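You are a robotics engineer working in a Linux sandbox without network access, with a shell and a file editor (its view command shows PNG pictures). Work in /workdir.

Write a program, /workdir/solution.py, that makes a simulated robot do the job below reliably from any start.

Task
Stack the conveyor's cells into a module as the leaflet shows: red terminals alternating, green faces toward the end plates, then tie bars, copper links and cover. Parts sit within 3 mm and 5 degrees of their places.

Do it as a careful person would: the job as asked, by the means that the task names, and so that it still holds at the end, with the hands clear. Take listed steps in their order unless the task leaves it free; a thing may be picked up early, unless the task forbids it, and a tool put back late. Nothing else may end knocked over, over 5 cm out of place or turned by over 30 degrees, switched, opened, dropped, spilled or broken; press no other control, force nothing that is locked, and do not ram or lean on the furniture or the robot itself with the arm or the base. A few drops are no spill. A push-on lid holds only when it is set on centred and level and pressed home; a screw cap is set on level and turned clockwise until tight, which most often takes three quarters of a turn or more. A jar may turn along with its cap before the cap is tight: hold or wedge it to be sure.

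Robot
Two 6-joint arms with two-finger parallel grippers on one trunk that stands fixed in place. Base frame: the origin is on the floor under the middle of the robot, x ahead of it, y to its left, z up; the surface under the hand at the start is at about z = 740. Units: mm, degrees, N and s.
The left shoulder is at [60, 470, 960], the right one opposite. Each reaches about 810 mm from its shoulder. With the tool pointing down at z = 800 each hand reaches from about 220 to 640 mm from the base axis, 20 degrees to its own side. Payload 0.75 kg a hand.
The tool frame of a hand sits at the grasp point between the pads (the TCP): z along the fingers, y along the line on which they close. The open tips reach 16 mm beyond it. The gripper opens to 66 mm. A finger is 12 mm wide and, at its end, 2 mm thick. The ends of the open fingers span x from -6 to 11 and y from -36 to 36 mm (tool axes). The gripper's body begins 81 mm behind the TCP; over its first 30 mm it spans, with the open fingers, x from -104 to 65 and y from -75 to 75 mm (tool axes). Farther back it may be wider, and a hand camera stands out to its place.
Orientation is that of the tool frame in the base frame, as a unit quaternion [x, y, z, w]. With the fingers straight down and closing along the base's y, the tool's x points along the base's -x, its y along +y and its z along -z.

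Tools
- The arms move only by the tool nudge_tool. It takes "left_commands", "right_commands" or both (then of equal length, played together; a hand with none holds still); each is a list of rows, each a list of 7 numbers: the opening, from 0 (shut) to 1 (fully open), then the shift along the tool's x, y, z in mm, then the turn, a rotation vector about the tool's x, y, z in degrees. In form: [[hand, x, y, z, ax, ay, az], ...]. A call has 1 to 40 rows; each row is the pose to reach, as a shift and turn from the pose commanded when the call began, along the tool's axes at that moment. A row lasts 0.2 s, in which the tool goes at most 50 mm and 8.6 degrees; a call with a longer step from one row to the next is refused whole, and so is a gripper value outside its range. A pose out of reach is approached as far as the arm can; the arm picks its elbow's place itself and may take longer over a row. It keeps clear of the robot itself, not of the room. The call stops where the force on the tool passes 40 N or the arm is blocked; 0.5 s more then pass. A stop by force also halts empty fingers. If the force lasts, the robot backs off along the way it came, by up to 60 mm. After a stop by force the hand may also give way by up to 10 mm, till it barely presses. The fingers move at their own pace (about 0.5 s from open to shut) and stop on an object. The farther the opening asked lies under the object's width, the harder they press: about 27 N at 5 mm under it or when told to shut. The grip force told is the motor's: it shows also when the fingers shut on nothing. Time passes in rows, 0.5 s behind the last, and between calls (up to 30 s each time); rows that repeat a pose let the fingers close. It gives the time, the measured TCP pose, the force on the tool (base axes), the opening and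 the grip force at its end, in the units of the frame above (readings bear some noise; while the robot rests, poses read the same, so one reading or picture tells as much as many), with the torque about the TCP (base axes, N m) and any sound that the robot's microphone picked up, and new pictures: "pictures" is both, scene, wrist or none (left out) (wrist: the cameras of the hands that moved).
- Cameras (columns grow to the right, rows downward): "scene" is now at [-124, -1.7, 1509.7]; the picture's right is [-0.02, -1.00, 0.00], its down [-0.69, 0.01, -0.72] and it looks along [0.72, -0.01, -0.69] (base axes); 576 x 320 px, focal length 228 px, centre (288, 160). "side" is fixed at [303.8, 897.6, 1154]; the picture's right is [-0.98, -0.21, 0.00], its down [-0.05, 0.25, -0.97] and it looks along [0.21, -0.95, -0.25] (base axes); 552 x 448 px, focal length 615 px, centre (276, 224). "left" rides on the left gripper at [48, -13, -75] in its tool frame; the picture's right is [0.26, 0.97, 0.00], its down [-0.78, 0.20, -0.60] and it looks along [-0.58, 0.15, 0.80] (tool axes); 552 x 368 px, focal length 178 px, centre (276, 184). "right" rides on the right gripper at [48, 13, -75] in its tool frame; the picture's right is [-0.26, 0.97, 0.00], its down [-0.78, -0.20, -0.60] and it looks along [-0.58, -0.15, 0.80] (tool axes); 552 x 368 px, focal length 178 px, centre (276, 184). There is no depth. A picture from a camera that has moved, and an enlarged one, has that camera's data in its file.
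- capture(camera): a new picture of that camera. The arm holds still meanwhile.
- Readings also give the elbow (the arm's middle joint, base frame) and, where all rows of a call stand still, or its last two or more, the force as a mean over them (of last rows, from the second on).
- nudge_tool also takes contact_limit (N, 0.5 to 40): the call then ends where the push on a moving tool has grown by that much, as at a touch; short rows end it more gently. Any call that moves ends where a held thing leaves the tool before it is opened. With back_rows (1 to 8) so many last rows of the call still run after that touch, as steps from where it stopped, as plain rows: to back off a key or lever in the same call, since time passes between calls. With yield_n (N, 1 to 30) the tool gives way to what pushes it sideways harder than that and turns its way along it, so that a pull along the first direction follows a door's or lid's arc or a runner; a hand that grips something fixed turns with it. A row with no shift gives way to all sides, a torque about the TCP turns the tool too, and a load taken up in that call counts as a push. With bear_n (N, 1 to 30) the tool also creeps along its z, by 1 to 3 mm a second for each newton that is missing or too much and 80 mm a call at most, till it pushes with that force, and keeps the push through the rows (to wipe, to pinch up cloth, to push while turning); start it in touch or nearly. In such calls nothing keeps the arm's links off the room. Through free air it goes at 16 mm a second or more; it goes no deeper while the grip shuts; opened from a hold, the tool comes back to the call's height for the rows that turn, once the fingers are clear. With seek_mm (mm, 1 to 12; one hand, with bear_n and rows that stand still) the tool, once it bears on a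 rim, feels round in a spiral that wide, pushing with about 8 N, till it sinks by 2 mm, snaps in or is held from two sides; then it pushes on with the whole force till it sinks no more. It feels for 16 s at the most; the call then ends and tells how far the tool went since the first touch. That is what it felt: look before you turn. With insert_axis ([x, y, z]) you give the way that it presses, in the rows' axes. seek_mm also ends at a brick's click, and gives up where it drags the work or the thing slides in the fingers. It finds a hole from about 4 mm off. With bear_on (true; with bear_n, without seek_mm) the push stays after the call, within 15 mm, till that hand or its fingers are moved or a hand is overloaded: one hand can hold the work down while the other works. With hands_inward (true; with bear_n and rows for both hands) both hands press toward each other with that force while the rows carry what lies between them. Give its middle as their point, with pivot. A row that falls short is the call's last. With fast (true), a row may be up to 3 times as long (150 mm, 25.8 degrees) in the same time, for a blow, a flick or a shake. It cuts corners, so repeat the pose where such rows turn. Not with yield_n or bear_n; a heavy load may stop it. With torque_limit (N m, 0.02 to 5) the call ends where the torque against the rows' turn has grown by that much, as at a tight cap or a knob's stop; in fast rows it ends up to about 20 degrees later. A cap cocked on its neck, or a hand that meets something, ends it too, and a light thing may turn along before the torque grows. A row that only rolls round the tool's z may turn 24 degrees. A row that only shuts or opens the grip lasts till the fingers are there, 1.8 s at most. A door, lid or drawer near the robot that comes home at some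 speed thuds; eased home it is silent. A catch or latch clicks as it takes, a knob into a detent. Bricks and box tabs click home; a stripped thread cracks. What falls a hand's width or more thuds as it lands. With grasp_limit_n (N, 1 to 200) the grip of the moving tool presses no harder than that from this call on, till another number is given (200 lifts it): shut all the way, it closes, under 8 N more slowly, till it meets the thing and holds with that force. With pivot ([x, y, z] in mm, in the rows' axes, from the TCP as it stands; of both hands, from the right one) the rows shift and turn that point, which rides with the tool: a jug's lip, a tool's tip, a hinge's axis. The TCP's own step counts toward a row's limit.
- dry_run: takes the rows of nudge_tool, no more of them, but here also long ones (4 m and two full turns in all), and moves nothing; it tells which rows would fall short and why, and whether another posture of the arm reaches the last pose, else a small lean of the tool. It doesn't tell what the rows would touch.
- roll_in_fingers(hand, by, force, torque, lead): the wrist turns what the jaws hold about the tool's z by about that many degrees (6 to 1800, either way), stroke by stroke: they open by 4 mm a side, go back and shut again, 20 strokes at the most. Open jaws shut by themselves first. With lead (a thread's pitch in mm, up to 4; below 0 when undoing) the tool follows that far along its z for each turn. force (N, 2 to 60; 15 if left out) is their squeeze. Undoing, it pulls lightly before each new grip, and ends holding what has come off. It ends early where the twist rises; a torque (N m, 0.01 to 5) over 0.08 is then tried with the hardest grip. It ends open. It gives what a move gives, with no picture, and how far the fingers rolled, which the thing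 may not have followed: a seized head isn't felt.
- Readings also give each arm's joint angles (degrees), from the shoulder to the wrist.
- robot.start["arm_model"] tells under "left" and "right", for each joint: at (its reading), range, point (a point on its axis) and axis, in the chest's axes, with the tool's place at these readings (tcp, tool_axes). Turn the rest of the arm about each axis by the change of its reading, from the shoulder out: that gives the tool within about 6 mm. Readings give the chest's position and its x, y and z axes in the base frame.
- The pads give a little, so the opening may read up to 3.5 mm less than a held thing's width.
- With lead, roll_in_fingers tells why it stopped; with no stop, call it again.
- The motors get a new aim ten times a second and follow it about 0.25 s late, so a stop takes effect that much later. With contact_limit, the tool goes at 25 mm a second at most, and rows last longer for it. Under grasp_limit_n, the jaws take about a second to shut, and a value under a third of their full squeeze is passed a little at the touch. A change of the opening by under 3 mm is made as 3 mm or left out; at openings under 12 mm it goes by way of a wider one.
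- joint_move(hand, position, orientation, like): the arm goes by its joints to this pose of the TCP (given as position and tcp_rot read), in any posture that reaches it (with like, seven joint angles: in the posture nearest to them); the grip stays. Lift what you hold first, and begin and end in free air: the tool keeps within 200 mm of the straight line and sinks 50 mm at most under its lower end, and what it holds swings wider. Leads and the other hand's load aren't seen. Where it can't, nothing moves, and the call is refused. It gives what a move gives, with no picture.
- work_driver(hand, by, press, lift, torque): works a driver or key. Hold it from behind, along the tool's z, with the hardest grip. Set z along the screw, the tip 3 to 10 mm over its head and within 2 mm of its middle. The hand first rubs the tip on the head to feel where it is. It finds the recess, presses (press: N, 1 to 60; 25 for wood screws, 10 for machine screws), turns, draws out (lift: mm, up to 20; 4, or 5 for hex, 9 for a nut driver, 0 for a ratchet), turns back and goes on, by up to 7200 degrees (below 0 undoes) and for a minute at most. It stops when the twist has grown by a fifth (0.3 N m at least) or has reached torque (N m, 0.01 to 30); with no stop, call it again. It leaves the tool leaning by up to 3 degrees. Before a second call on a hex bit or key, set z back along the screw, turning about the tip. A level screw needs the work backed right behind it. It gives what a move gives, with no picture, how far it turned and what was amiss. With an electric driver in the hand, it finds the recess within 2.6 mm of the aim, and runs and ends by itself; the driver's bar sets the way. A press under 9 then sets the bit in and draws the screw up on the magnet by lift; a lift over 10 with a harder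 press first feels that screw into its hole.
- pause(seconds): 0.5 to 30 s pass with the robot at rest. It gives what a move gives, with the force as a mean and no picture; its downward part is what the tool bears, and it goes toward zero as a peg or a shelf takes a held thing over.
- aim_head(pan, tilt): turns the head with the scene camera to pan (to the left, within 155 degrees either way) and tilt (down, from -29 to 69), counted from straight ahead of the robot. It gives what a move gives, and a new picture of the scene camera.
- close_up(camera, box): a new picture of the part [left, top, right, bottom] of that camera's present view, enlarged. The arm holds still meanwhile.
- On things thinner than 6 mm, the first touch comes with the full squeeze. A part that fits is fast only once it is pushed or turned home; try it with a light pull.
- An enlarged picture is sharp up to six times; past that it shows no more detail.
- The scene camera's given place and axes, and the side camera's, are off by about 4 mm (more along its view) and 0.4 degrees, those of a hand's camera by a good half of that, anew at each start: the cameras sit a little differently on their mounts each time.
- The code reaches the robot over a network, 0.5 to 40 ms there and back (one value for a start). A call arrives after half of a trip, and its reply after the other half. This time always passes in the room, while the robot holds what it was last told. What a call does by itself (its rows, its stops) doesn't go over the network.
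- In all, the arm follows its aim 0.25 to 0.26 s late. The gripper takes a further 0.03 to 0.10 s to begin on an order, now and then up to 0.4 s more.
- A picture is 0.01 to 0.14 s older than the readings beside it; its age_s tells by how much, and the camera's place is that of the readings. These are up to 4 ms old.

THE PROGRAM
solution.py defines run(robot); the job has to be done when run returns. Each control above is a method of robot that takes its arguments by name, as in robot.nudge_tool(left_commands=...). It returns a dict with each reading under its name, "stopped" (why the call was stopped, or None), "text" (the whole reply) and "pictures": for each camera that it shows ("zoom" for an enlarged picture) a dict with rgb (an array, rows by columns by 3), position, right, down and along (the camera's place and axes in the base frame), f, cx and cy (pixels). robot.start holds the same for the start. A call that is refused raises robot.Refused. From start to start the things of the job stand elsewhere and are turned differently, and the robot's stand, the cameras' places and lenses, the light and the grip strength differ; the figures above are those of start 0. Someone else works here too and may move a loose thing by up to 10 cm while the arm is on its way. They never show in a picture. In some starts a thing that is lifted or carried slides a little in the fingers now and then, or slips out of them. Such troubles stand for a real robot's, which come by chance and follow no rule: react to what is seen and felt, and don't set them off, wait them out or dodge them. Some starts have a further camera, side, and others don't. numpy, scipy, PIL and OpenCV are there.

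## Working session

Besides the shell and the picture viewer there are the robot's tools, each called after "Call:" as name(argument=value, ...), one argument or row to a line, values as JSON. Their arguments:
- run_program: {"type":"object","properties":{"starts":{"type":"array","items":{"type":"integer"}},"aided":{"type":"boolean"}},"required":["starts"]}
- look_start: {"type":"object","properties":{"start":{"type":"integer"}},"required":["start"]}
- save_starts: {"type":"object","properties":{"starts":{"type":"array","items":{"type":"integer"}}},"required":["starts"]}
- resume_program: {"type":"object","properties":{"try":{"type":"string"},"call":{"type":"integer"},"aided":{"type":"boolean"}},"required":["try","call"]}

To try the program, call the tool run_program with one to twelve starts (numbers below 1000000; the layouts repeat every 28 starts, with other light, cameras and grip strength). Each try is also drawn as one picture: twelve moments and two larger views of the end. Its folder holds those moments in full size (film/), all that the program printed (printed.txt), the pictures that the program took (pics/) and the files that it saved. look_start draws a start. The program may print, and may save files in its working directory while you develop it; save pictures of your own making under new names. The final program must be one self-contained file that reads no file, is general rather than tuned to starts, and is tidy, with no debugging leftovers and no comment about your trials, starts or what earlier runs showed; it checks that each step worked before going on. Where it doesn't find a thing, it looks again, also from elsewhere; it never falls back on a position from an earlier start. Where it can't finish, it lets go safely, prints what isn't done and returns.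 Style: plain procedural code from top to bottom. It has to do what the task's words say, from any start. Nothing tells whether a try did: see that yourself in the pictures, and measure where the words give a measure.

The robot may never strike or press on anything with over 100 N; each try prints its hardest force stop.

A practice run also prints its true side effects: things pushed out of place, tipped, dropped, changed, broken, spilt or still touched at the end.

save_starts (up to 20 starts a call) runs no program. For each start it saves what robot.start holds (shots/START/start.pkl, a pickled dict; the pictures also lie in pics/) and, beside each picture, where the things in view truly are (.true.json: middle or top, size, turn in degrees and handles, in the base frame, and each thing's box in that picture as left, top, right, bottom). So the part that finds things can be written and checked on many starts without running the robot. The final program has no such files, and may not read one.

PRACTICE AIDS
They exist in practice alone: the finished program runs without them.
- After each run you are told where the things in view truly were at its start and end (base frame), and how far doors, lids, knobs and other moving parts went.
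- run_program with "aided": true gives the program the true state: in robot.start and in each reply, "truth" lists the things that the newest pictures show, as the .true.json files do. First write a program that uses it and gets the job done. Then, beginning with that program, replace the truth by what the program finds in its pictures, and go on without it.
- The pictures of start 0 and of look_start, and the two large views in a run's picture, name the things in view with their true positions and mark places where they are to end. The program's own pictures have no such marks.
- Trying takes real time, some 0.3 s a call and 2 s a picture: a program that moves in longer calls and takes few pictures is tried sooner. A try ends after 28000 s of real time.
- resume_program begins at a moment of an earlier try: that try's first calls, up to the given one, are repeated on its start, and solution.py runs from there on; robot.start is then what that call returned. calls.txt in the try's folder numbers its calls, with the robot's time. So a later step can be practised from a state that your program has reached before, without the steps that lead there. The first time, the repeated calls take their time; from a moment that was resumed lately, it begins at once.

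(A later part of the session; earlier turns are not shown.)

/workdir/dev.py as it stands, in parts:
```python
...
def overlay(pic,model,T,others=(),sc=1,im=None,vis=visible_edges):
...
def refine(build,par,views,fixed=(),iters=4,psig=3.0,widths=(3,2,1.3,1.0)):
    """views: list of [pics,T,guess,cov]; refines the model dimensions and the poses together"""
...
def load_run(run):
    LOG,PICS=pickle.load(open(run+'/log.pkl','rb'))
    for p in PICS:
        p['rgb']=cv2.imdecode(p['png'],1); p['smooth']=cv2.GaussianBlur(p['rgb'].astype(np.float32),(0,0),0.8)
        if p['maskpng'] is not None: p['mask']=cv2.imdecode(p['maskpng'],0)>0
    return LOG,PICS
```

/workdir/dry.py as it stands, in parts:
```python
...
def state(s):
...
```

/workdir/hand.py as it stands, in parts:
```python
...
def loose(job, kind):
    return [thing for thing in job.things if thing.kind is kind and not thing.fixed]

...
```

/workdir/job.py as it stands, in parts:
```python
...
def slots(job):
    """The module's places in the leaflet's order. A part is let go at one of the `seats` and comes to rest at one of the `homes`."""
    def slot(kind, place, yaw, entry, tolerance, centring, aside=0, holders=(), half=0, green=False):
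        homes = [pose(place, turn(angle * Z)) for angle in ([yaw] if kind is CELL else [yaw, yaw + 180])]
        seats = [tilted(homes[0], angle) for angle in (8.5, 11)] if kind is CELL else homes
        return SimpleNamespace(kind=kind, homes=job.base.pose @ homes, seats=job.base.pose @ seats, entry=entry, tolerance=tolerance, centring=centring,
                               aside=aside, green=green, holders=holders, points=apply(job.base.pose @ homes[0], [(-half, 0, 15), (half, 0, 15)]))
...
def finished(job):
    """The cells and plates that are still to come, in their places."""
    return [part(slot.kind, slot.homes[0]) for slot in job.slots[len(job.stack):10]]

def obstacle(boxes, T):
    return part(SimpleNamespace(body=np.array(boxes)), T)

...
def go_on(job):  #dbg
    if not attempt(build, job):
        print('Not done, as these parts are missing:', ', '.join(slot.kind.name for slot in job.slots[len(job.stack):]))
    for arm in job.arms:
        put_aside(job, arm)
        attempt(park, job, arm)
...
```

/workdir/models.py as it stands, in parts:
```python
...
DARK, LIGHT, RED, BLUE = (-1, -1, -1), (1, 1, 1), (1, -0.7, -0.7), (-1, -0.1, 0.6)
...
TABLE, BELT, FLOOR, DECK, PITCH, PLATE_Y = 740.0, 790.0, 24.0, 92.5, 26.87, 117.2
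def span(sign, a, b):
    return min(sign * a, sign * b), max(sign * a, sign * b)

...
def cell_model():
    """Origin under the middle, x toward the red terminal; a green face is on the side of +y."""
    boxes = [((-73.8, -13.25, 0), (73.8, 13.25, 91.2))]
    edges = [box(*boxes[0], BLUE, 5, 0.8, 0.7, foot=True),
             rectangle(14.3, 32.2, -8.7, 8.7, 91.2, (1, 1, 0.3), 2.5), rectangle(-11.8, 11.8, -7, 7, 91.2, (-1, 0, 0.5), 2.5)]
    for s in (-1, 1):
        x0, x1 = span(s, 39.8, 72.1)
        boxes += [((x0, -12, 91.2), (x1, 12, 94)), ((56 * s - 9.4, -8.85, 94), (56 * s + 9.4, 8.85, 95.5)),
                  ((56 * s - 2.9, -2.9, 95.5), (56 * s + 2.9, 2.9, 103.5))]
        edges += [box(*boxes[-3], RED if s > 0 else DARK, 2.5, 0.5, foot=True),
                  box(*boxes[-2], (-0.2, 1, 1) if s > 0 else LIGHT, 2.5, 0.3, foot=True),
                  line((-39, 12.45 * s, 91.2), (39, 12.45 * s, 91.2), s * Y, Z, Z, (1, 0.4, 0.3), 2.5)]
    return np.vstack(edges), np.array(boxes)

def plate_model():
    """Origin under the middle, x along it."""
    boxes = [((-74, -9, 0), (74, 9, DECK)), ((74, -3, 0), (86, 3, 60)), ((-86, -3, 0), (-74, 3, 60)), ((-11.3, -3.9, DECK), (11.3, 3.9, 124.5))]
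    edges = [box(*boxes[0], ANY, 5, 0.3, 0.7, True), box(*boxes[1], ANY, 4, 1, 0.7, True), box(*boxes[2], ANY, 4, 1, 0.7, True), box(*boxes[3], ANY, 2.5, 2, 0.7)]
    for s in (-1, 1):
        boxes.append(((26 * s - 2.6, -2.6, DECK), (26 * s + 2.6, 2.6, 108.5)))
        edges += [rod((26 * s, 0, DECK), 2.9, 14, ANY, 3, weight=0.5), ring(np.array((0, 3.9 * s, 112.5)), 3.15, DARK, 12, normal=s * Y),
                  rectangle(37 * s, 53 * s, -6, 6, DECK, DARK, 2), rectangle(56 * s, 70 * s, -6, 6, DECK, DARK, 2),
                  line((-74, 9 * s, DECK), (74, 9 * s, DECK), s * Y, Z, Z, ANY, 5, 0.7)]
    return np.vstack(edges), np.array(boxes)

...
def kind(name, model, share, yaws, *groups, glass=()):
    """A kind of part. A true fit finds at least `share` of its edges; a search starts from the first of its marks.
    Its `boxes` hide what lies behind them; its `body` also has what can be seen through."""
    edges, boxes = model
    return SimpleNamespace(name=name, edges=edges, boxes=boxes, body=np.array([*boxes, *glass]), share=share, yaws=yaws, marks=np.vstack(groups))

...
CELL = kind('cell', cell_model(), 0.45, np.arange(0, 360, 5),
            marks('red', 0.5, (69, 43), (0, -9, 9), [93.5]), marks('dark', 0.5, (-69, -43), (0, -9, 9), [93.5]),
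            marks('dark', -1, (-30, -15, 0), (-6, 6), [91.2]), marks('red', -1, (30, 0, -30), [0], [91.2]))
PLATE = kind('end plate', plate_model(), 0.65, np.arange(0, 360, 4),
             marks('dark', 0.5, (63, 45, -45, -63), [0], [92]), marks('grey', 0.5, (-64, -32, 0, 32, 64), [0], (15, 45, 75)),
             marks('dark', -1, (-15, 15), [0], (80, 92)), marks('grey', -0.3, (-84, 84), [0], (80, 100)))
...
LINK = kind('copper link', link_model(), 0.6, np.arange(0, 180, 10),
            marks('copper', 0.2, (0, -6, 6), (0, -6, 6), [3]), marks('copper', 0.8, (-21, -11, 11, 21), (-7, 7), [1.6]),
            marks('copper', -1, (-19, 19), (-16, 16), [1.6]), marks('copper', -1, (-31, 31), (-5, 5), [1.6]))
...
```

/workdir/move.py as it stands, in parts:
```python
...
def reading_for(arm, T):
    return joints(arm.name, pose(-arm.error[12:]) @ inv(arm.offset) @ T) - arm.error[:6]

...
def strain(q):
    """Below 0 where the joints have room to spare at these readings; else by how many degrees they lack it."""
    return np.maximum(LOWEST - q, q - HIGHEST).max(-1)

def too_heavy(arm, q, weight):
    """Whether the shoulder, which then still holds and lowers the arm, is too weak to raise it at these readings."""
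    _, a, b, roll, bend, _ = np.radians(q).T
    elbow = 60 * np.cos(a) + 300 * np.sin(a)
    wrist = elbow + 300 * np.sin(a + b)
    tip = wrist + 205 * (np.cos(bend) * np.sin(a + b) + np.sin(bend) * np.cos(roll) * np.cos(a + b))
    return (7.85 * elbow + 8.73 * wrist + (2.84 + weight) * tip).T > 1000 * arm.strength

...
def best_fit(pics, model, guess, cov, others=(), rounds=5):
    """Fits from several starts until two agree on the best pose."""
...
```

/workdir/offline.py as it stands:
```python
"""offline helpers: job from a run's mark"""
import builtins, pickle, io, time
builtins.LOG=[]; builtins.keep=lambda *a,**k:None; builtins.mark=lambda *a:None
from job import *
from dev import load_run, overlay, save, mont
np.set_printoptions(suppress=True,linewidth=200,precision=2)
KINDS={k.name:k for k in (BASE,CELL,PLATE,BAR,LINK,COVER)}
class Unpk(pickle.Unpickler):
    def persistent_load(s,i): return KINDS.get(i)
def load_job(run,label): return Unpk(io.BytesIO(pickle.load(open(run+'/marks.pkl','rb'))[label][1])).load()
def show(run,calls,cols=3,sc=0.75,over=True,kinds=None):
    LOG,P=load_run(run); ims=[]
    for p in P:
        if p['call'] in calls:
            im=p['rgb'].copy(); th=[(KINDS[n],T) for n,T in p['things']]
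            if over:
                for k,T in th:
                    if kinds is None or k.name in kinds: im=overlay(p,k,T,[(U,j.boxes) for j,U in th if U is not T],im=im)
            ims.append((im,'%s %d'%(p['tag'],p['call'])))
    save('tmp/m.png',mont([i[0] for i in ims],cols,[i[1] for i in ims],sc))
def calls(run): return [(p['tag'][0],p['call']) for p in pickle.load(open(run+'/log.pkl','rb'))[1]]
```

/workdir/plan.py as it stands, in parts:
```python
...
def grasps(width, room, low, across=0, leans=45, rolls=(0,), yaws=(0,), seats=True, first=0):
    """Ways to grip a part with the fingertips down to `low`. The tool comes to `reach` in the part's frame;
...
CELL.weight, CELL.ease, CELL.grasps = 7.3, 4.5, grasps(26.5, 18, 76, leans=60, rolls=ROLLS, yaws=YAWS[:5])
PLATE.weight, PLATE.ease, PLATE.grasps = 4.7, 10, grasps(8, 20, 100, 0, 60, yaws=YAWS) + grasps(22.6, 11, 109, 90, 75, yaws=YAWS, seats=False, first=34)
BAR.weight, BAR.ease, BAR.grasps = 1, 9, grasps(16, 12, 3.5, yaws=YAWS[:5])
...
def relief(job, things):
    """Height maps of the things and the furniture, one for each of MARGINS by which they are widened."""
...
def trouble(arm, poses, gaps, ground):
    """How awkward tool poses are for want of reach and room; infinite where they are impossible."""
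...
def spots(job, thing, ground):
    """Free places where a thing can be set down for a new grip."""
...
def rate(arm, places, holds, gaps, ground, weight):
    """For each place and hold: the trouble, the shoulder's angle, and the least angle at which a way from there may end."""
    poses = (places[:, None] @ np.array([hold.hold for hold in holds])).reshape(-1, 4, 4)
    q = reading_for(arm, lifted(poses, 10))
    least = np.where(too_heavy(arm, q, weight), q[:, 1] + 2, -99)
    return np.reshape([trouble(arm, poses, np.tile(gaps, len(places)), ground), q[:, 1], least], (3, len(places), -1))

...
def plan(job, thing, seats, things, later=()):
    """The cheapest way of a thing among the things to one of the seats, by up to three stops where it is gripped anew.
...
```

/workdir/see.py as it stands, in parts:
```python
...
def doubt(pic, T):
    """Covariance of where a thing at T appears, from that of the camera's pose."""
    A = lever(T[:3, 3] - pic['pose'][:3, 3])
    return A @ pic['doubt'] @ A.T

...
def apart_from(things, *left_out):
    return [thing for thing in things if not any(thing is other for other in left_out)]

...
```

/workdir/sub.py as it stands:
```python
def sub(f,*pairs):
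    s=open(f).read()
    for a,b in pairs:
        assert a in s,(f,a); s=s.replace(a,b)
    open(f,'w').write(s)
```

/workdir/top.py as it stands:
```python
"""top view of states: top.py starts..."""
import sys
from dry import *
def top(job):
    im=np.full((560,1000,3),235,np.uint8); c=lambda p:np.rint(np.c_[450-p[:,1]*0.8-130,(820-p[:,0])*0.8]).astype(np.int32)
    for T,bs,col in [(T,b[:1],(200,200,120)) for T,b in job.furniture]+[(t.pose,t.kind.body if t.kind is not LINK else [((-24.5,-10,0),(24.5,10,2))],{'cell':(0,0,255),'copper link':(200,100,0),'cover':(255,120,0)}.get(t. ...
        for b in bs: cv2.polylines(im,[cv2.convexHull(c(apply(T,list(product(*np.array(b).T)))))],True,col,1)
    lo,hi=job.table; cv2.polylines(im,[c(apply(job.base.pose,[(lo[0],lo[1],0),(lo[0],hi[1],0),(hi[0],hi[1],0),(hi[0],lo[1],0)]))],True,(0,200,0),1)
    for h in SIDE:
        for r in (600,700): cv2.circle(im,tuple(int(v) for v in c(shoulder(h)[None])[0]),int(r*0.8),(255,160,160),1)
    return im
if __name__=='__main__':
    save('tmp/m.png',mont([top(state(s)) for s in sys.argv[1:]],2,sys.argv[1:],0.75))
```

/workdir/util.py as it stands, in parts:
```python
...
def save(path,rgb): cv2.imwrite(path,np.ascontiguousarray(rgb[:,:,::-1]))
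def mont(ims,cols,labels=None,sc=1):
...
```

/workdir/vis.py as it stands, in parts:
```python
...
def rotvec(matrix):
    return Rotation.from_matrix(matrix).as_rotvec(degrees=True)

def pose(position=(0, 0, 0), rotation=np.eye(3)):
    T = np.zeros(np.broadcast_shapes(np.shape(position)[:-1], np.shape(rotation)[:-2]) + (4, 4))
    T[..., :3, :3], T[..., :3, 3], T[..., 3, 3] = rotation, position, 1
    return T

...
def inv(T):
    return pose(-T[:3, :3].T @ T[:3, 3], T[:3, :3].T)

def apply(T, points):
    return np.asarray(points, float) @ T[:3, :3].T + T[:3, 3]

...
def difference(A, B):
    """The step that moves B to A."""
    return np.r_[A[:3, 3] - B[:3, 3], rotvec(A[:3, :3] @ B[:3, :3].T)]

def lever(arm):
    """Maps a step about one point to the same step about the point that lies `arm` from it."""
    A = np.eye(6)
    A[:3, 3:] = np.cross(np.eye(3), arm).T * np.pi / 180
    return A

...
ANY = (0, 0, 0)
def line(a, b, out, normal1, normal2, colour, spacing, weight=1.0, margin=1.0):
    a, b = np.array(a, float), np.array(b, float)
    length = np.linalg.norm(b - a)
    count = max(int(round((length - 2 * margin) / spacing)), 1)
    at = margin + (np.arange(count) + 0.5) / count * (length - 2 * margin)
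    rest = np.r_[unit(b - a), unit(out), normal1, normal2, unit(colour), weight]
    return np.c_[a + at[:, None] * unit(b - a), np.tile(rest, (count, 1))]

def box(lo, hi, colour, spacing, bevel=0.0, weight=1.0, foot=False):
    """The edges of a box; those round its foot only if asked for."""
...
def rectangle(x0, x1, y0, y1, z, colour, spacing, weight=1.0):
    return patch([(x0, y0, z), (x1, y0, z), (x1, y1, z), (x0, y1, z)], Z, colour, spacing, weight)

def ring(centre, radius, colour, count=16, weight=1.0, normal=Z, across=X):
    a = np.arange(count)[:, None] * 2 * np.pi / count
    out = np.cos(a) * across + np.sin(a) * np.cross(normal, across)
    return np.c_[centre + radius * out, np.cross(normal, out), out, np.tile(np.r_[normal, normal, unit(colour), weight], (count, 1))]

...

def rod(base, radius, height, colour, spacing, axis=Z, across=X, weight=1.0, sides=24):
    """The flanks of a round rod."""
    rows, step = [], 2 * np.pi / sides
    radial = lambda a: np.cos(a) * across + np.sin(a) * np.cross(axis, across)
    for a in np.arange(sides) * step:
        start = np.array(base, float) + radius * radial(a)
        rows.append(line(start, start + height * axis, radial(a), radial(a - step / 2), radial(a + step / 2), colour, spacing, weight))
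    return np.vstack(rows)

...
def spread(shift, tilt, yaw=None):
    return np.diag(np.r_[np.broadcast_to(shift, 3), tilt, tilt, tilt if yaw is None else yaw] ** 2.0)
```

View /workdir/tmp/m9.png

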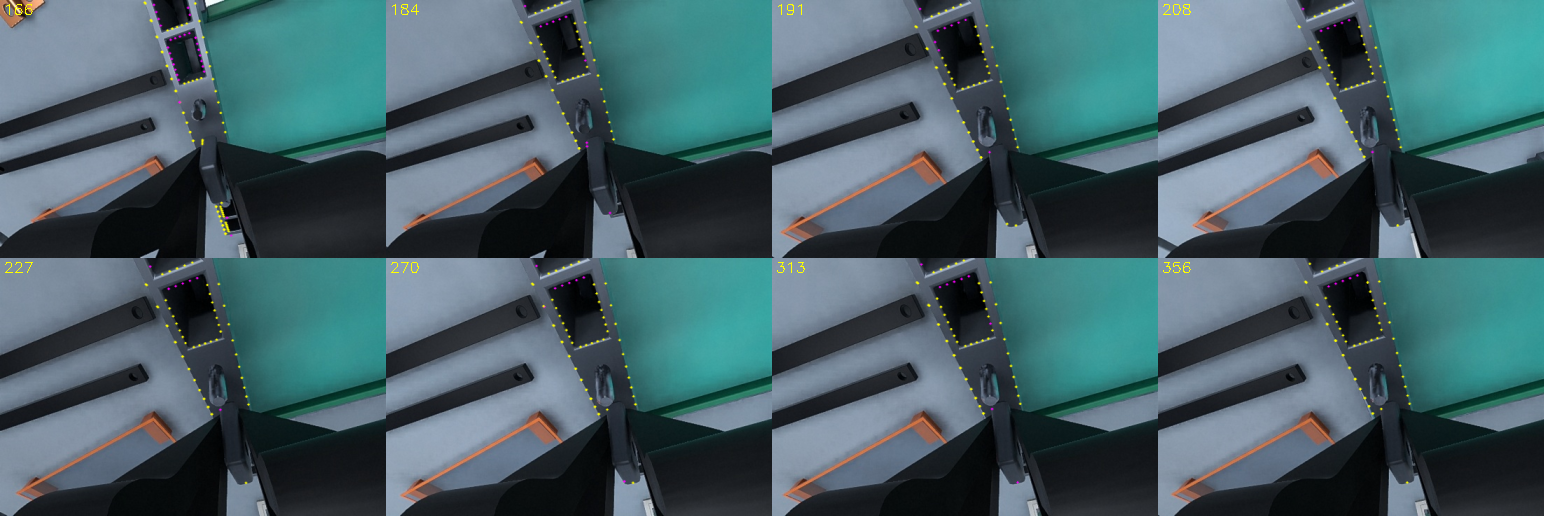

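```bash
cd /workdir && cat > a7.py <<'E'
"""refine the plate's dims"""
from offline import *
import dev
from a4 import nominal
def build(L,w,H,e1,ew,eh,lx,lw,lh,px,pr,ph,a0,a1,b0,b1,pw,hz,hr):
    boxes=[((-L,-w,0),(L,w,H)),((L,-ew,0),(e1,ew,eh)),((-e1,-ew,0),(-L,ew,eh)),((-lx,-lw,H),(lx,lw,lh))]
    edges=[box(*boxes[0],ANY,5,0.3,0.7,True),box(*boxes[1],ANY,4,1,0.7,True),box(*boxes[2],ANY,4,1,0.7,True),box(*boxes[3],ANY,2.5,2,0.7)]
    for s in (-1,1):
        boxes.append(((px*s-2.6,-2.6,H),(px*s+2.6,2.6,108.5)))
        edges+=[rod((px*s,0,H),pr,14,ANY,3,weight=0.5),ring(np.array((0,lw*s,hz)),hr,DARK,12,normal=s*Y),
                rectangle(a0*s,a1*s,-pw,pw,H,DARK,2),rectangle(b0*s,b1*s,-pw,pw,H,DARK,2),line((-L,w*s,H),(L,w*s,H),s*Y,Z,Z,ANY,5,0.7)]
    return np.vstack(edges),np.array(boxes)
par=dict(L=74,w=9,H=92.5,e1=86,ew=3,eh=60,lx=11.3,lw=3.9,lh=124.5,px=26,pr=2.9,ph=14,a0=37,a1=53,b0=56,b1=70,pw=6,hz=112.5,hr=3.15)
views=[]
for run in ['026_start6','026_start8','026_start9','026_start15','024_start0','024_start3','024_start4','024_start5']:
    LOG,P=load_run('runs/'+run); seen=0
    for i,p in enumerate(P):
        if p['tag']=='scene': continue
        held=p.get('held') and p['held'][0]=='end plate'
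        nxt=i+1<len(P) and P[i+1].get('held') and P[i+1]['held'][0]=='end plate'
        prev=P[i-1].get('held') and P[i-1]['held'][0]=='end plate'
        if held and not prev:
            tl=p['tool']; G=tl@p['held'][1]; A=lever(G[:3,3]-apply(tl,(0,0,12)))@np.kron(np.eye(2),tl[:3,:3]); c=A@np.diag(np.array([1.5,1,1.5,.3,1,1.2])**2)@A.T
        elif not held and (nxt or prev):
            G=min([T for k,T in p['things'] if k=='end plate'],key=lambda T:np.linalg.norm((T-p['tool'])[:2,3]),default=None)
            if G is None: continue
            c=doubt(p,G)+spread((3,3,1),0.3,3)
        else: continue
        T,sh,_=best_fit([p],PLATE,G,c)
        if sh>0.75: views.append([[p],T,G,c])
print(len(views))
par=dev.refine(build,par,views,fixed=('L','H','ph'),iters=8,widths=(4,3,2,1.5))
e,b=build(**par); m=SimpleNamespace(edges=e,boxes=b)
print(np.array([difference(inv(v[0][0]['tool'])@v[1],inv(v[0][0]['tool'])@v[2]) for v in views if v[0][0].get('held')]))
save('tmp/m.png',mont([overlay(v[0][-1],m,v[1],sc=1.0) for v in views[0:60:5]],3))
E
python3 a7.py
```

```text
75
w=8.93(0.01) e1=85.22(0.26) ew=2.61(0.15) eh=60.48(1.00) lx=10.95(0.05) lw=4.03(0.03) lh=124.61(0.12) px=25.92(0.18) pr=3.03(0.07) a0=36.76(0.03) a1=53.44(0.03) b0=55.69(0.03) b1=70.39(0.03) pw=6.28(0.01) hz=112.50(0.13) hr=3.21(0.04) rms 0.42
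[[-1.05 -0.29  0.51 -0.   -0.22  0.03]
 [-0.13 -0.27  0.32 -0.04  0.29  0.05]
 [-0.7  -0.43 -0.14  0.03  0.1   0.05]
 [-0.38 -0.32  0.42 -0.02  0.24 -0.03]
 [-4.   -0.92  4.72  0.16 -0.29 -0.13]
 [-1.38 -2.45  3.69 -0.06 -0.01  2.1 ]
 [-0.07 -0.4   0.26  0.04  0.32  0.15]
 [-0.46 -0.3   0.3   0.02  0.14  0.14]
 [-0.69 -0.76  0.78 -0.12  0.18  0.33]
 [ 0.67 -0.07  0.25 -0.04  0.13 -0.01]
 [-0.51 -0.14  0.13  0.02  0.06 -0.03]
 [-0.94 -0.12  0.38  0.02 -0.08 -0.11]
 [-0.56 -0.3  -0.14  0.05 -0.12 -0.13]
 [-0.11  0.33  0.94 -0.1  -0.62 -0.28]
 [ 0.   -0.13 -0.13 -0.   -0.17  0.11]
 [-0.19  0.19  0.41 -0.02 -0.19 -0.46]
 [-0.19 -0.05  0.4   0.02  0.38 -0.26]
 [ 1.15  0.99  0.88  0.05 -0.06 -0.8 ]
 [-0.53  0.19  0.65 -0.07 -0.01  0.48]
 [ 0.1  -0.12  0.48 -0.03  0.56  0.27]
 [ 0.6   0.23  1.4   0.01  0.89 -0.26]
 [-0.03 -0.25  0.4  -0.02  0.46  0.33]
 [-1.35 -0.11 -0.29  0.01 -0.08  0.45]
 [-0.45 -0.56  0.16  0.01  0.45  0.4 ]
 [-0.77  0.08  0.68  0.04  0.16 -0.07]
 [-0.22 -0.34  0.63  0.01  0.23 -0.14]
 [-0.55 -0.55  0.35  0.03  0.14 -0.08]
 [ 0.12  0.09  1.52 -0.09  0.39  0.35]
 [-1.01  0.23 -0.23 -0.    0.14 -0.08]
 [-0.74 -0.31  0.5   0.11 -0.75 -0.15]
 [-1.14  0.24 -0.2  -0.   -0.13 -0.04]]
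```

View /workdir/tmp/m.png

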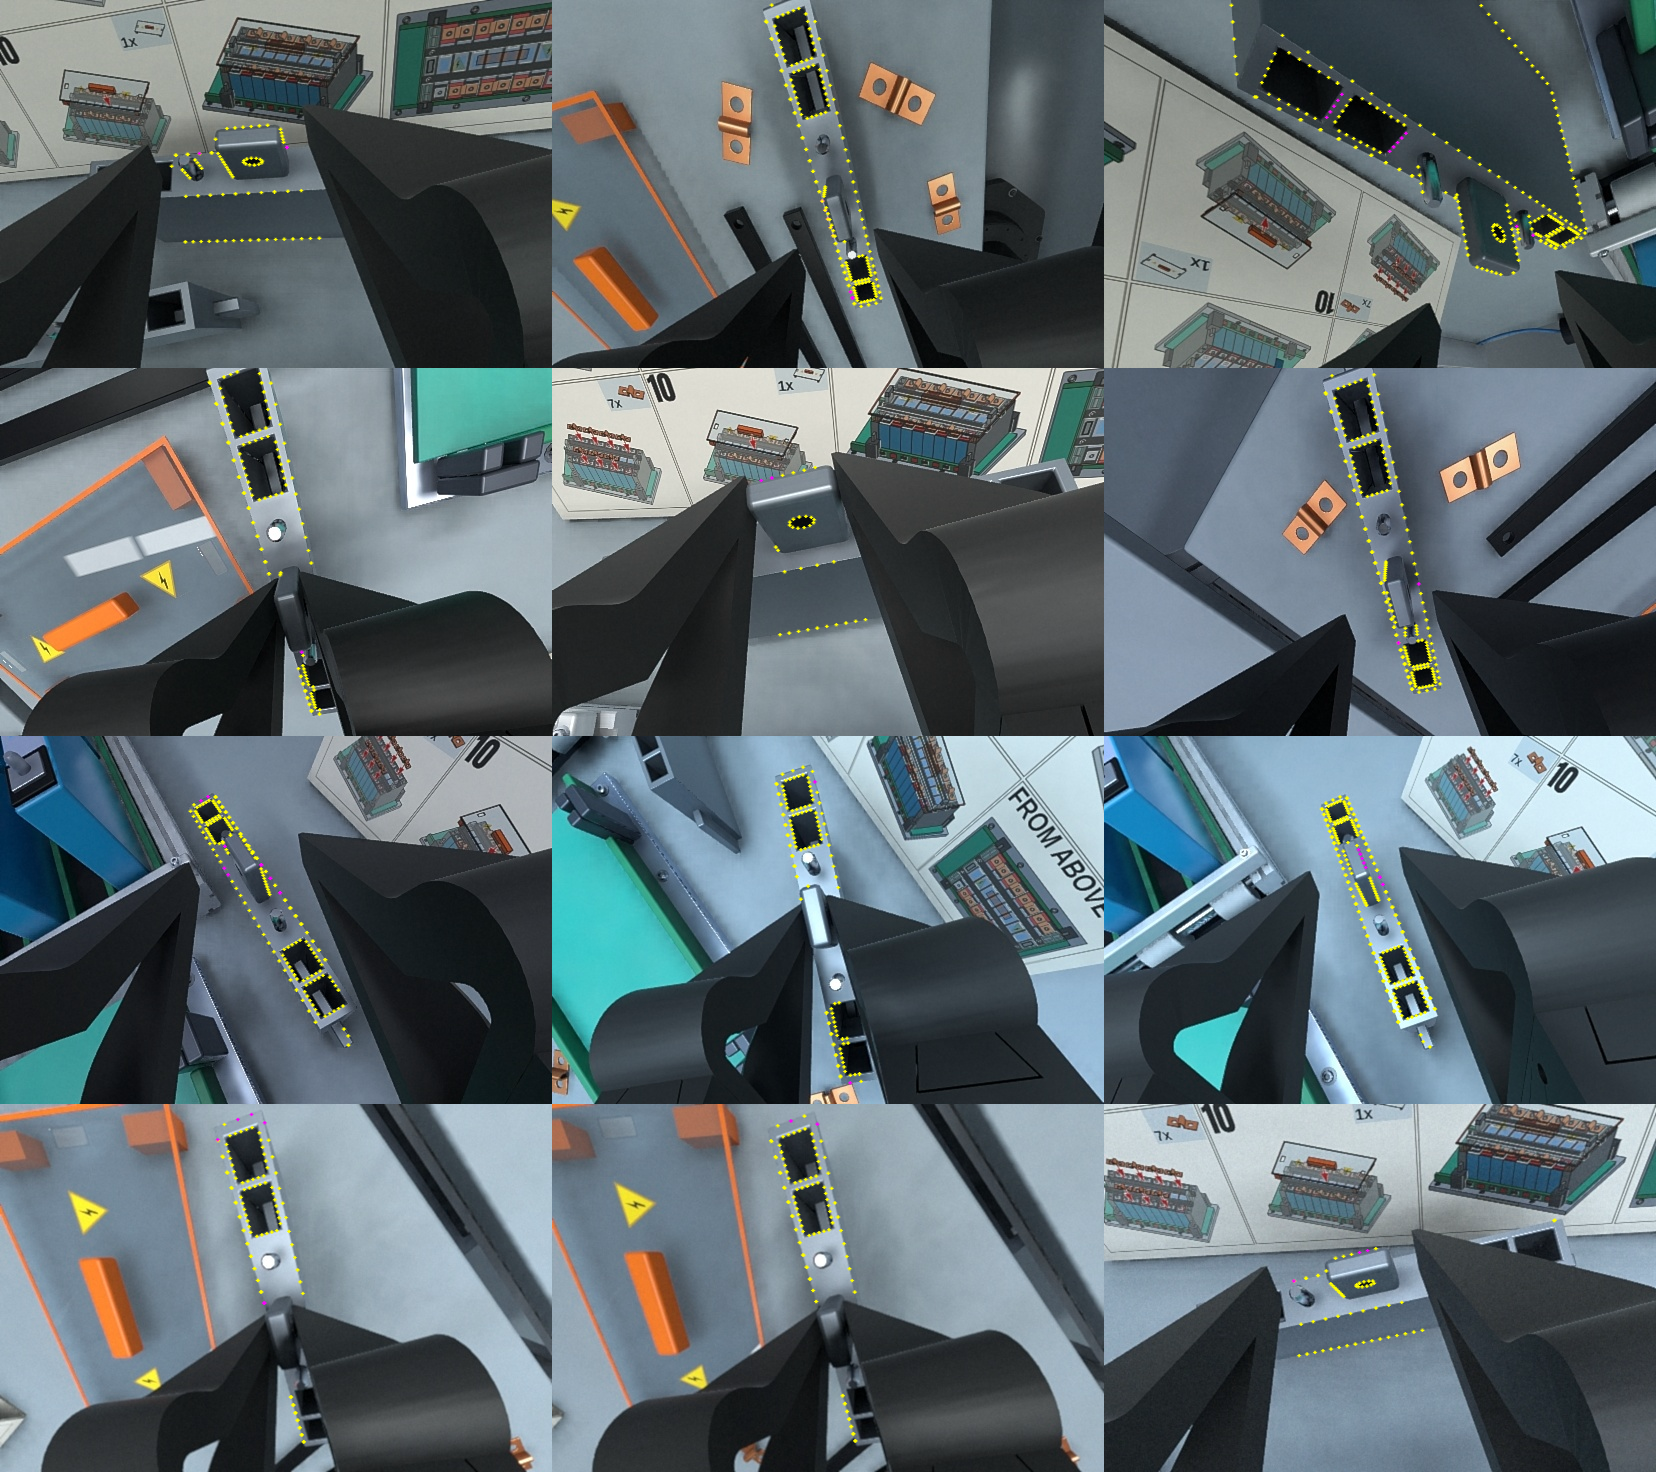

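```bash
cd /workdir && python3 - <<'E'
from sub import sub
sub('models.py',("((74, -3, 0), (86, 3, 60)), ((-86, -3, 0), (-74, 3, 60)), ((-11.3, -3.9, DECK), (11.3, 3.9, 124.5))","((74, -3, 0), (85.7, 3, 60)), ((-85.7, -3, 0), (-74, 3, 60)), ((-11, -4, DECK), (11, 4, 124.6))"),
("rod((26 * s, 0, DECK), 2.9,","rod((26 * s, 0, DECK), 3,"),("(0, 3.9 * s, 112.5)), 3.15","(0, 4 * s, 112.5)), 3.2"),
("rectangle(37 * s, 53 * s, -6, 6, DECK, DARK, 2), rectangle(56 * s, 70 * s, -6, 6, DECK, DARK, 2)","rectangle(36.75 * s, 53.45 * s, -6.3, 6.3, DECK, DARK, 2), rectangle(55.7 * s, 70.4 * s, -6.3, 6.3, DECK, DARK, 2)"))
sub('vis.py',("sides=24","sides=12"))
sub('plan.py',("grasps(22.6, 11","grasps(22, 11.5"))
E
cat > a8.py <<'E'
"""refine the cell's dims"""
from offline import *
import dev
def build(L,w,H,q0,q1,qw,v0,vw,t0,t1,tw,th,mx,mw,mh,lw):
    boxes=[((-L,-w,0),(L,w,H))]
    edges=[box(*boxes[0],BLUE,5,0.8,0.7,foot=True),rectangle(q0,q1,-qw,qw,H,(1,1,0.3),2.5),rectangle(-v0,v0,-vw,vw,H,(-1,0,0.5),2.5)]
    for s in (-1,1):
        x0,x1=span(s,t0,t1)
        boxes+=[((x0,-tw,H),(x1,tw,th)),((56*s-mx,-mw,th),(56*s+mx,mw,mh)),((56*s-2.9,-2.9,mh),(56*s+2.9,2.9,103.5))]
        edges+=[box(*boxes[-3],RED if s>0 else DARK,2.5,0.5,foot=True),box(*boxes[-2],(-0.2,1,1) if s>0 else LIGHT,2.5,0.3,foot=True),
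                line((-39,lw*s,H),(39,lw*s,H),s*Y,Z,Z,(1,0.4,0.3),2.5)]
    return np.vstack(edges),np.array(boxes)
par=dict(L=73.8,w=13.25,H=91.2,q0=14.3,q1=32.2,qw=8.7,v0=11.8,vw=7,t0=39.8,t1=72.1,tw=12,th=94,mx=9.4,mw=8.85,mh=95.5,lw=12.45)
views=[]
for run in ['026_start6','026_start8','026_start9','026_start15','024_start0','024_start3','024_start4','024_start5']:
    LOG,P=load_run('runs/'+run); seen=0
    for i,p in enumerate(P):
        if p['tag']=='scene': continue
        held=p.get('held') and p['held'][0]=='cell'
        nxt=i+1<len(P) and P[i+1].get('held') and P[i+1]['held'][0]=='cell'
        prev=P[i-1].get('held') and P[i-1]['held'][0]=='cell'
        if held and not prev:
            tl=p['tool']; G=tl@p['held'][1]; A=lever(G[:3,3]-apply(tl,(0,0,12)))@np.kron(np.eye(2),tl[:3,:3]); c=A@np.diag(np.array([1.5,1,1.5,.3,1,1.2])**2)@A.T
        elif not held and nxt:
            G=min([T for k,T in p['things'] if k=='cell'],key=lambda T:np.linalg.norm((T-p['tool'])[:2,3]),default=None)
            if G is None: continue
            c=doubt(p,G)+spread((3,3,1),0.3,3)
        else: continue
        T,sh,_=best_fit([p],CELL,G,c)
        if sh>0.7: views.append([[p],T,G,c])
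print(len(views))
par=dev.refine(build,par,views,fixed=('L','H'),iters=8,widths=(4,3,2,1.5))
e,b=build(**par); m=SimpleNamespace(edges=e,boxes=b)
D=np.array([difference(inv(v[0][0]['tool'])@v[1],inv(v[0][0]['tool'])@v[2]) for v in views if v[0][0].get('held')]); print(np.median(D,0),D.std(0))
save('tmp/m.png',mont([overlay(v[0][-1],m,v[1],sc=1.0) for v in views[0:100:11][:9]],3))
E
python3 a8.py
```

```text
124
w=13.44(0.01) q0=14.37(0.02) q1=32.07(0.02) qw=8.64(0.01) v0=11.64(0.02) vw=7.05(0.01) t0=39.57(0.02) t1=72.26(0.02) tw=12.15(0.01) th=93.36(0.05) mx=9.14(0.01) mw=8.80(0.01) mh=95.33(0.05) lw=12.03(0.01) rms 0.60
[ 0.13 -0.   -0.25 -0.12  0.1  -0.03] [0.59 0.37 0.34 0.18 0.38 0.24]
```

View /workdir/tmp/m.png

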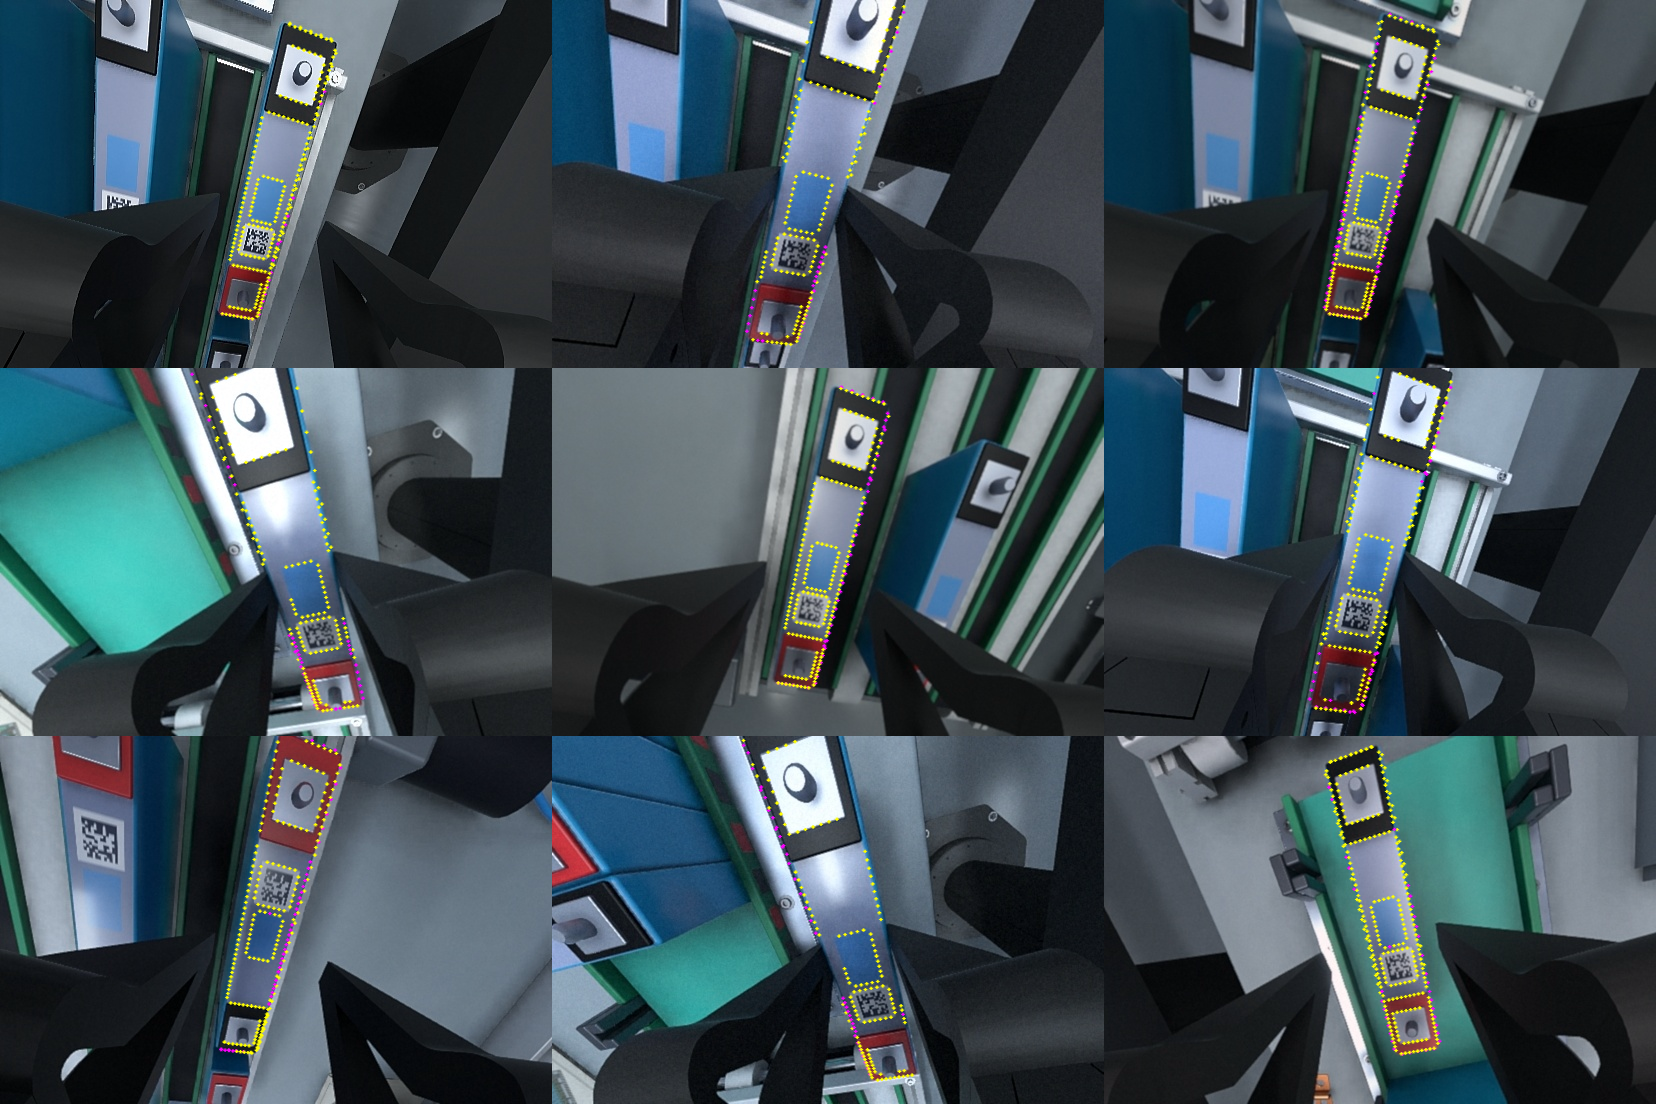

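```bash
cd /workdir && python3 - <<'E'
from sub import sub
sub('models.py',("box(*boxes[0], BLUE, 5, 0.8, 0.7, foot=True)","box(*boxes[0], BLUE, 5, 0.3, 0.7, foot=True)"),
("rectangle(14.3, 32.2, -8.7, 8.7,","rectangle(14.35, 32.1, -8.65, 8.65,"),("rectangle(-11.8, 11.8, -7, 7,","rectangle(-11.65, 11.65, -7, 7,"),
("span(s, 39.8, 72.1)","span(s, 39.6, 72.25)"),
("[((x0, -12, 91.2), (x1, 12, 94)), ((56 * s - 9.4, -8.85, 94), (56 * s + 9.4, 8.85, 95.5)),","[((x0, -12.15, 91.2), (x1, 12.15, 93.5)), ((56 * s - 9.15, -8.8, 93.5), (56 * s + 9.15, 8.8, 95.35)),"),
("(56 * s - 2.9, -2.9, 95.5)","(56 * s - 2.9, -2.9, 95.35)"),("(-39, 12.45 * s, 91.2), (39, 12.45 * s, 91.2)","(-39, 12.05 * s, 91.2), (39, 12.05 * s, 91.2)"))
E
cat tmp/dry11.txt | grep -v travel | head; grep -n "NO PLAN" -B3 tmp/dry12.txt tmp/dry22.txt; python3 top.py 11 12 22 4
```

```text
PLAN r c9 L45 q44>8 end plate [ 642.25 -296.95  740.  ]
  prepare end plate inf inf
  prepare tie bar 4.4 None
  prepare tie bar 4.4 None
  prepare copper link 4.8 None
  prepare copper link 4.4 None
  prepare copper link 4.4 None
  prepare copper link 4.4 None
  prepare copper link 5.1 None
  prepare copper link 4.4 None
tmp/dry12.txt-42-PLAN r c6 L8 q44>20 copper link [ 354.76 -826.6   740.  ]
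tmp/dry12.txt-43-PLAN r c15 L37a10 q26>49(-52,-354,0) copper link [ 378.56 -429.93  740.  ]
tmp/dry12.txt-44-PLAN r c6 L8 q37>20 copper link [ 454.44 -642.15  740.  ]
tmp/dry12.txt:45:NO PLAN cover [ 745.34 -652.16  740.  ]
--
tmp/dry22.txt-37-PLAN r c6 L8 q22>37 copper link [ 346.32 -568.72  740.  ]
tmp/dry22.txt-38-PLAN r c6 L8 q27>33 copper link [ 375.82 -635.33  740.  ]
tmp/dry22.txt-39-PLAN r c6 L8 q39>23 copper link [ 412.6  -718.01  740.  ]
tmp/dry22.txt:40:NO PLAN copper link [ 396.71 -408.27  740.  ]
```

View /workdir/tmp/m.png

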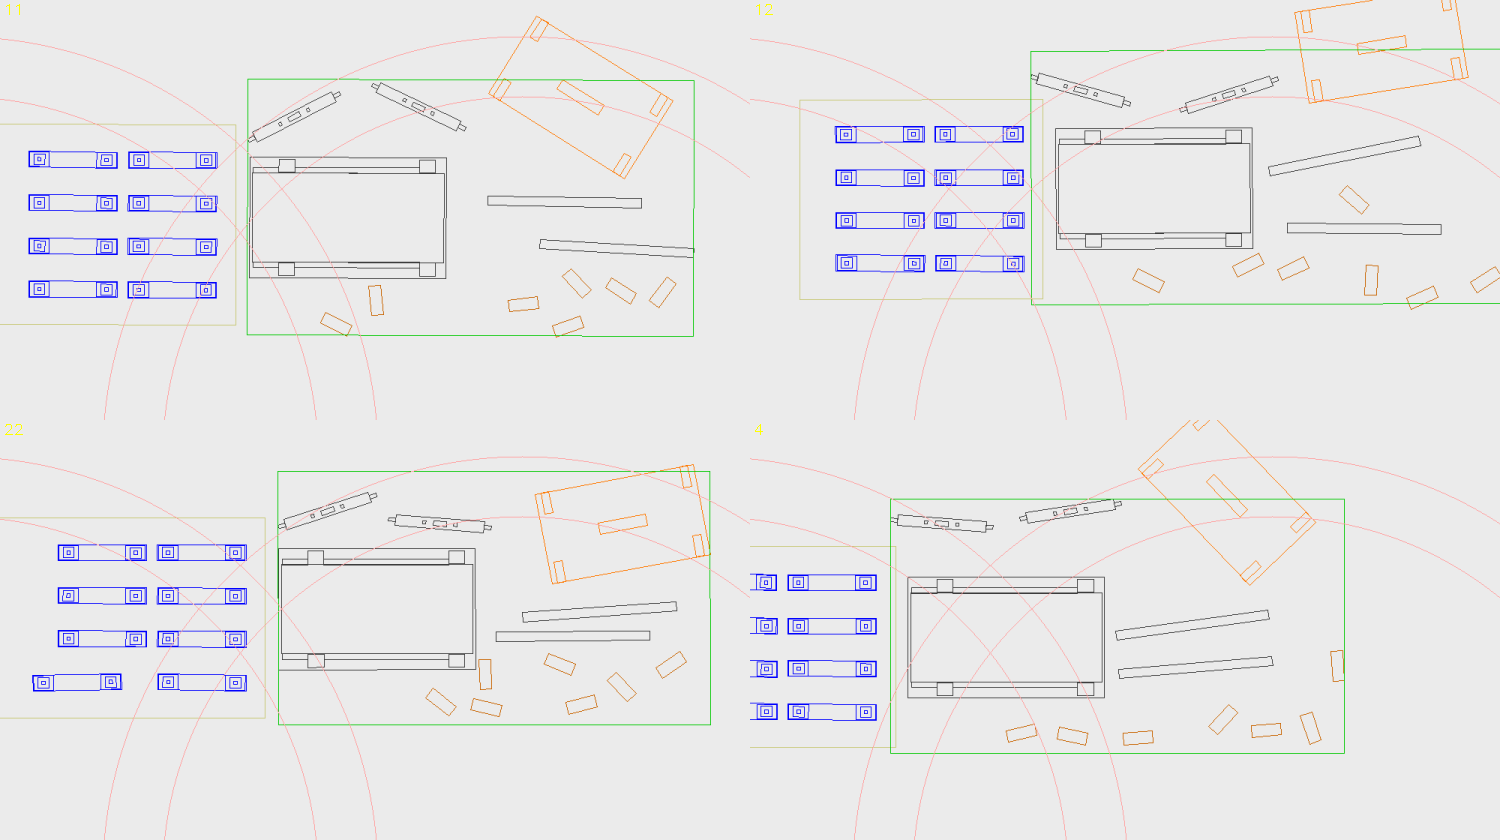

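```bash
cd /workdir && cat > a9.py <<'E'
from dry import *
import sys
s=sys.argv[1]; name=sys.argv[2]; job=state(s); near=np.array(eval(sys.argv[3]))
thing=min([t for t in job.things if name in t.kind.name],key=lambda t:np.linalg.norm(t.pose[:2,3]-near))
things=[t for t in job.things if t is thing or t.kind is not thing.kind or t.kind is LINK]
ground=relief(job,apart_from(things,thing)); ways=thing.kind.grasps
for arm in job.arms:
    reaches=thing.pose@np.array([w.reach for w in ways]); c=trouble(arm,reaches,np.array([w.gap for w in ways]),ground); q=reading_for(arm,reaches)
    print(arm.name,'reachable',(strain(q)<0).sum(),'free',(c<np.inf).sum())
    for k in np.argsort(q[:,1]+1000*(c==np.inf))[:8]:
        w=ways[k]
        if c[k]<np.inf: print('  lean %.0f'%np.degrees(np.arccos(-w.hold[2,2])),'x'*(not w.seats),'askew %.0f'%np.linalg.norm(rotvec((inv(w.hold)@w.reach)[:3,:3])),q[k].round(),'c %.1f %.1f'%(c[k],w.cost),too_heavy(arm,q[k],thing.kind.weight))
E
python3 a9.py 11 plate 626,-90; python3 a9.py 4 plate 600,100;  python3 a9.py 12 cover 745,-652; python3 a9.py 22 link 397,-408; grep "inf inf" -A3 -B2 tmp/dry4.txt; grep -h "PLAN.*plate" tmp/dry4.txt
```

```text
left reachable 0 free 0
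right reachable 81 free 70
  lean 68 x askew 10 [ 32.  45.  84. 165.  18.  12.] c 2.4 6.8 True
  lean 60 x askew 20 [  29.   45.   78.   98.   16. -108.] c 1.2 23.6 True
  lean 60 x askew 20 [29. 45. 78. 98. 16. 72.] c 1.2 10.3 True
  lean 53 x askew 20 [ 30.  45.  73.  54.  17. -64.] c 0.9 19.0 True
  lean 52 x askew 20 [ 30.  45.  73.  54.  17. 116.] c 0.9 9.3 True
  lean 68 x askew 0 [  37.   45.   84. -152.   19.  157.] c 1.2 23.1 True
  lean 68 x askew 0 [  37.   45.   84. -152.   19.  -23.] c 1.2 5.2 True
  lean 60 x askew 10 [ 40.  46.  77. -93.  19. -75.] c 0.6 5.6 True
left reachable 52 free 36
  lean 53 x askew 20 [ 36.  49.  65. -35.  16.  41.] c 1.1 19.0 True
  lean 60 x askew 10 [ 40.  51.  67. -79.  22. -89.] c 1.3 5.6 True
  lean 60 x askew 10 [ 40.  51.  67. -79.  22.  91.] c 1.3 18.9 True
  lean 45 x askew 30 [33. 51. 58.  2. 26. -2.] c 1.0 23.1 True
  lean 52 x askew 10 [  39.   51.   61.  -49.   26. -118.] c 1.0 4.6 True
  lean 53 x askew 10 [ 39.  51.  61. -49.  26.  62.] c 0.0 14.3 True
  lean 68 x askew 10 [  41.   51.   72. -108.   25.  120.] c 1.1 24.6 True
  lean 68 x askew 10 [  41.   51.   72. -108.   25.  -60.] c 1.1 6.8 True
right reachable 0 free 0
left reachable 0 free 0
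right reachable 0 free 0
left reachable 0 free 0
right reachable 31 free 0
PLAN r c13 L52x q50H>53(67,-489,0) end plate [ 668.7  -133.77  740.  ]
PLAN r c4 L8 q34>39 end plate [ 524.74 -530.41  740.  ]
  prepare end plate inf inf
  prepare tie bar 4.7 None
  prepare tie bar 4.7 None
  prepare copper link 10.1 28.3
PLAN r c13 L52x q50H>53(67,-489,0) end plate [ 668.7  -133.77  740.  ]
PLAN r c4 L8 q34>39 end plate [ 524.74 -530.41  740.  ]
PLAN l c18 L60xa10 q51H>54H(-173,-39,0) end plate [647.94  81.13 740.  ]
PLAN l c5 L23 q40>36 end plate [284.8  -80.38 740.  ]
```

```bash
cd /workdir && cat > a10.py <<'E'
from dry import *
import plan as PL
job=state(11); J.LAST=1
with contextlib.redirect_stdout(io.StringIO()): J.go_on(job)
thing=loose(job,PLATE)[0]; slot=job.slots[9]
old=PL.route
def route(arm,a,b,g):
    r=old(arm,a,b,g); print('route',a.round(),b.round(),round(r[0])); return r
PL.route=route
front = obstacle([((-300, -100, 0), (100, 200, 5))], job.base.pose)
stack=finished(job)[:8]
print(plan(job,thing,slot.seats,job.things,stack+[front]).cost)
coming=relief(job,apart_from(job.things,thing)+stack+[front]); st=spots(job,thing,coming); print(len(st))
holds=[w for w in PLATE.grasps if w.straight]; r=rate(job.arms[1],st,holds,[h.gap for h in holds],coming,4.7)
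ok=(r[0]<np.inf)&(r[1]>47); print(ok.sum(0))
E
python3 a10.py | head -70
```

```text
inf
86
[18 18 17 12  9 11 10 13 12 13 10 11  9 12 17 18 18 18 18 17 12  9 11 10 13 12 13 10 11  9 12 17 18 18  0  0  0  2  3  6  7 11 12 12 12 12 12 11  7  3  0  0  0  0  0  0  0  0  0  0  3  7 11 12 12 12
 12 12 11  7  6  3  2  0  0  0]
```

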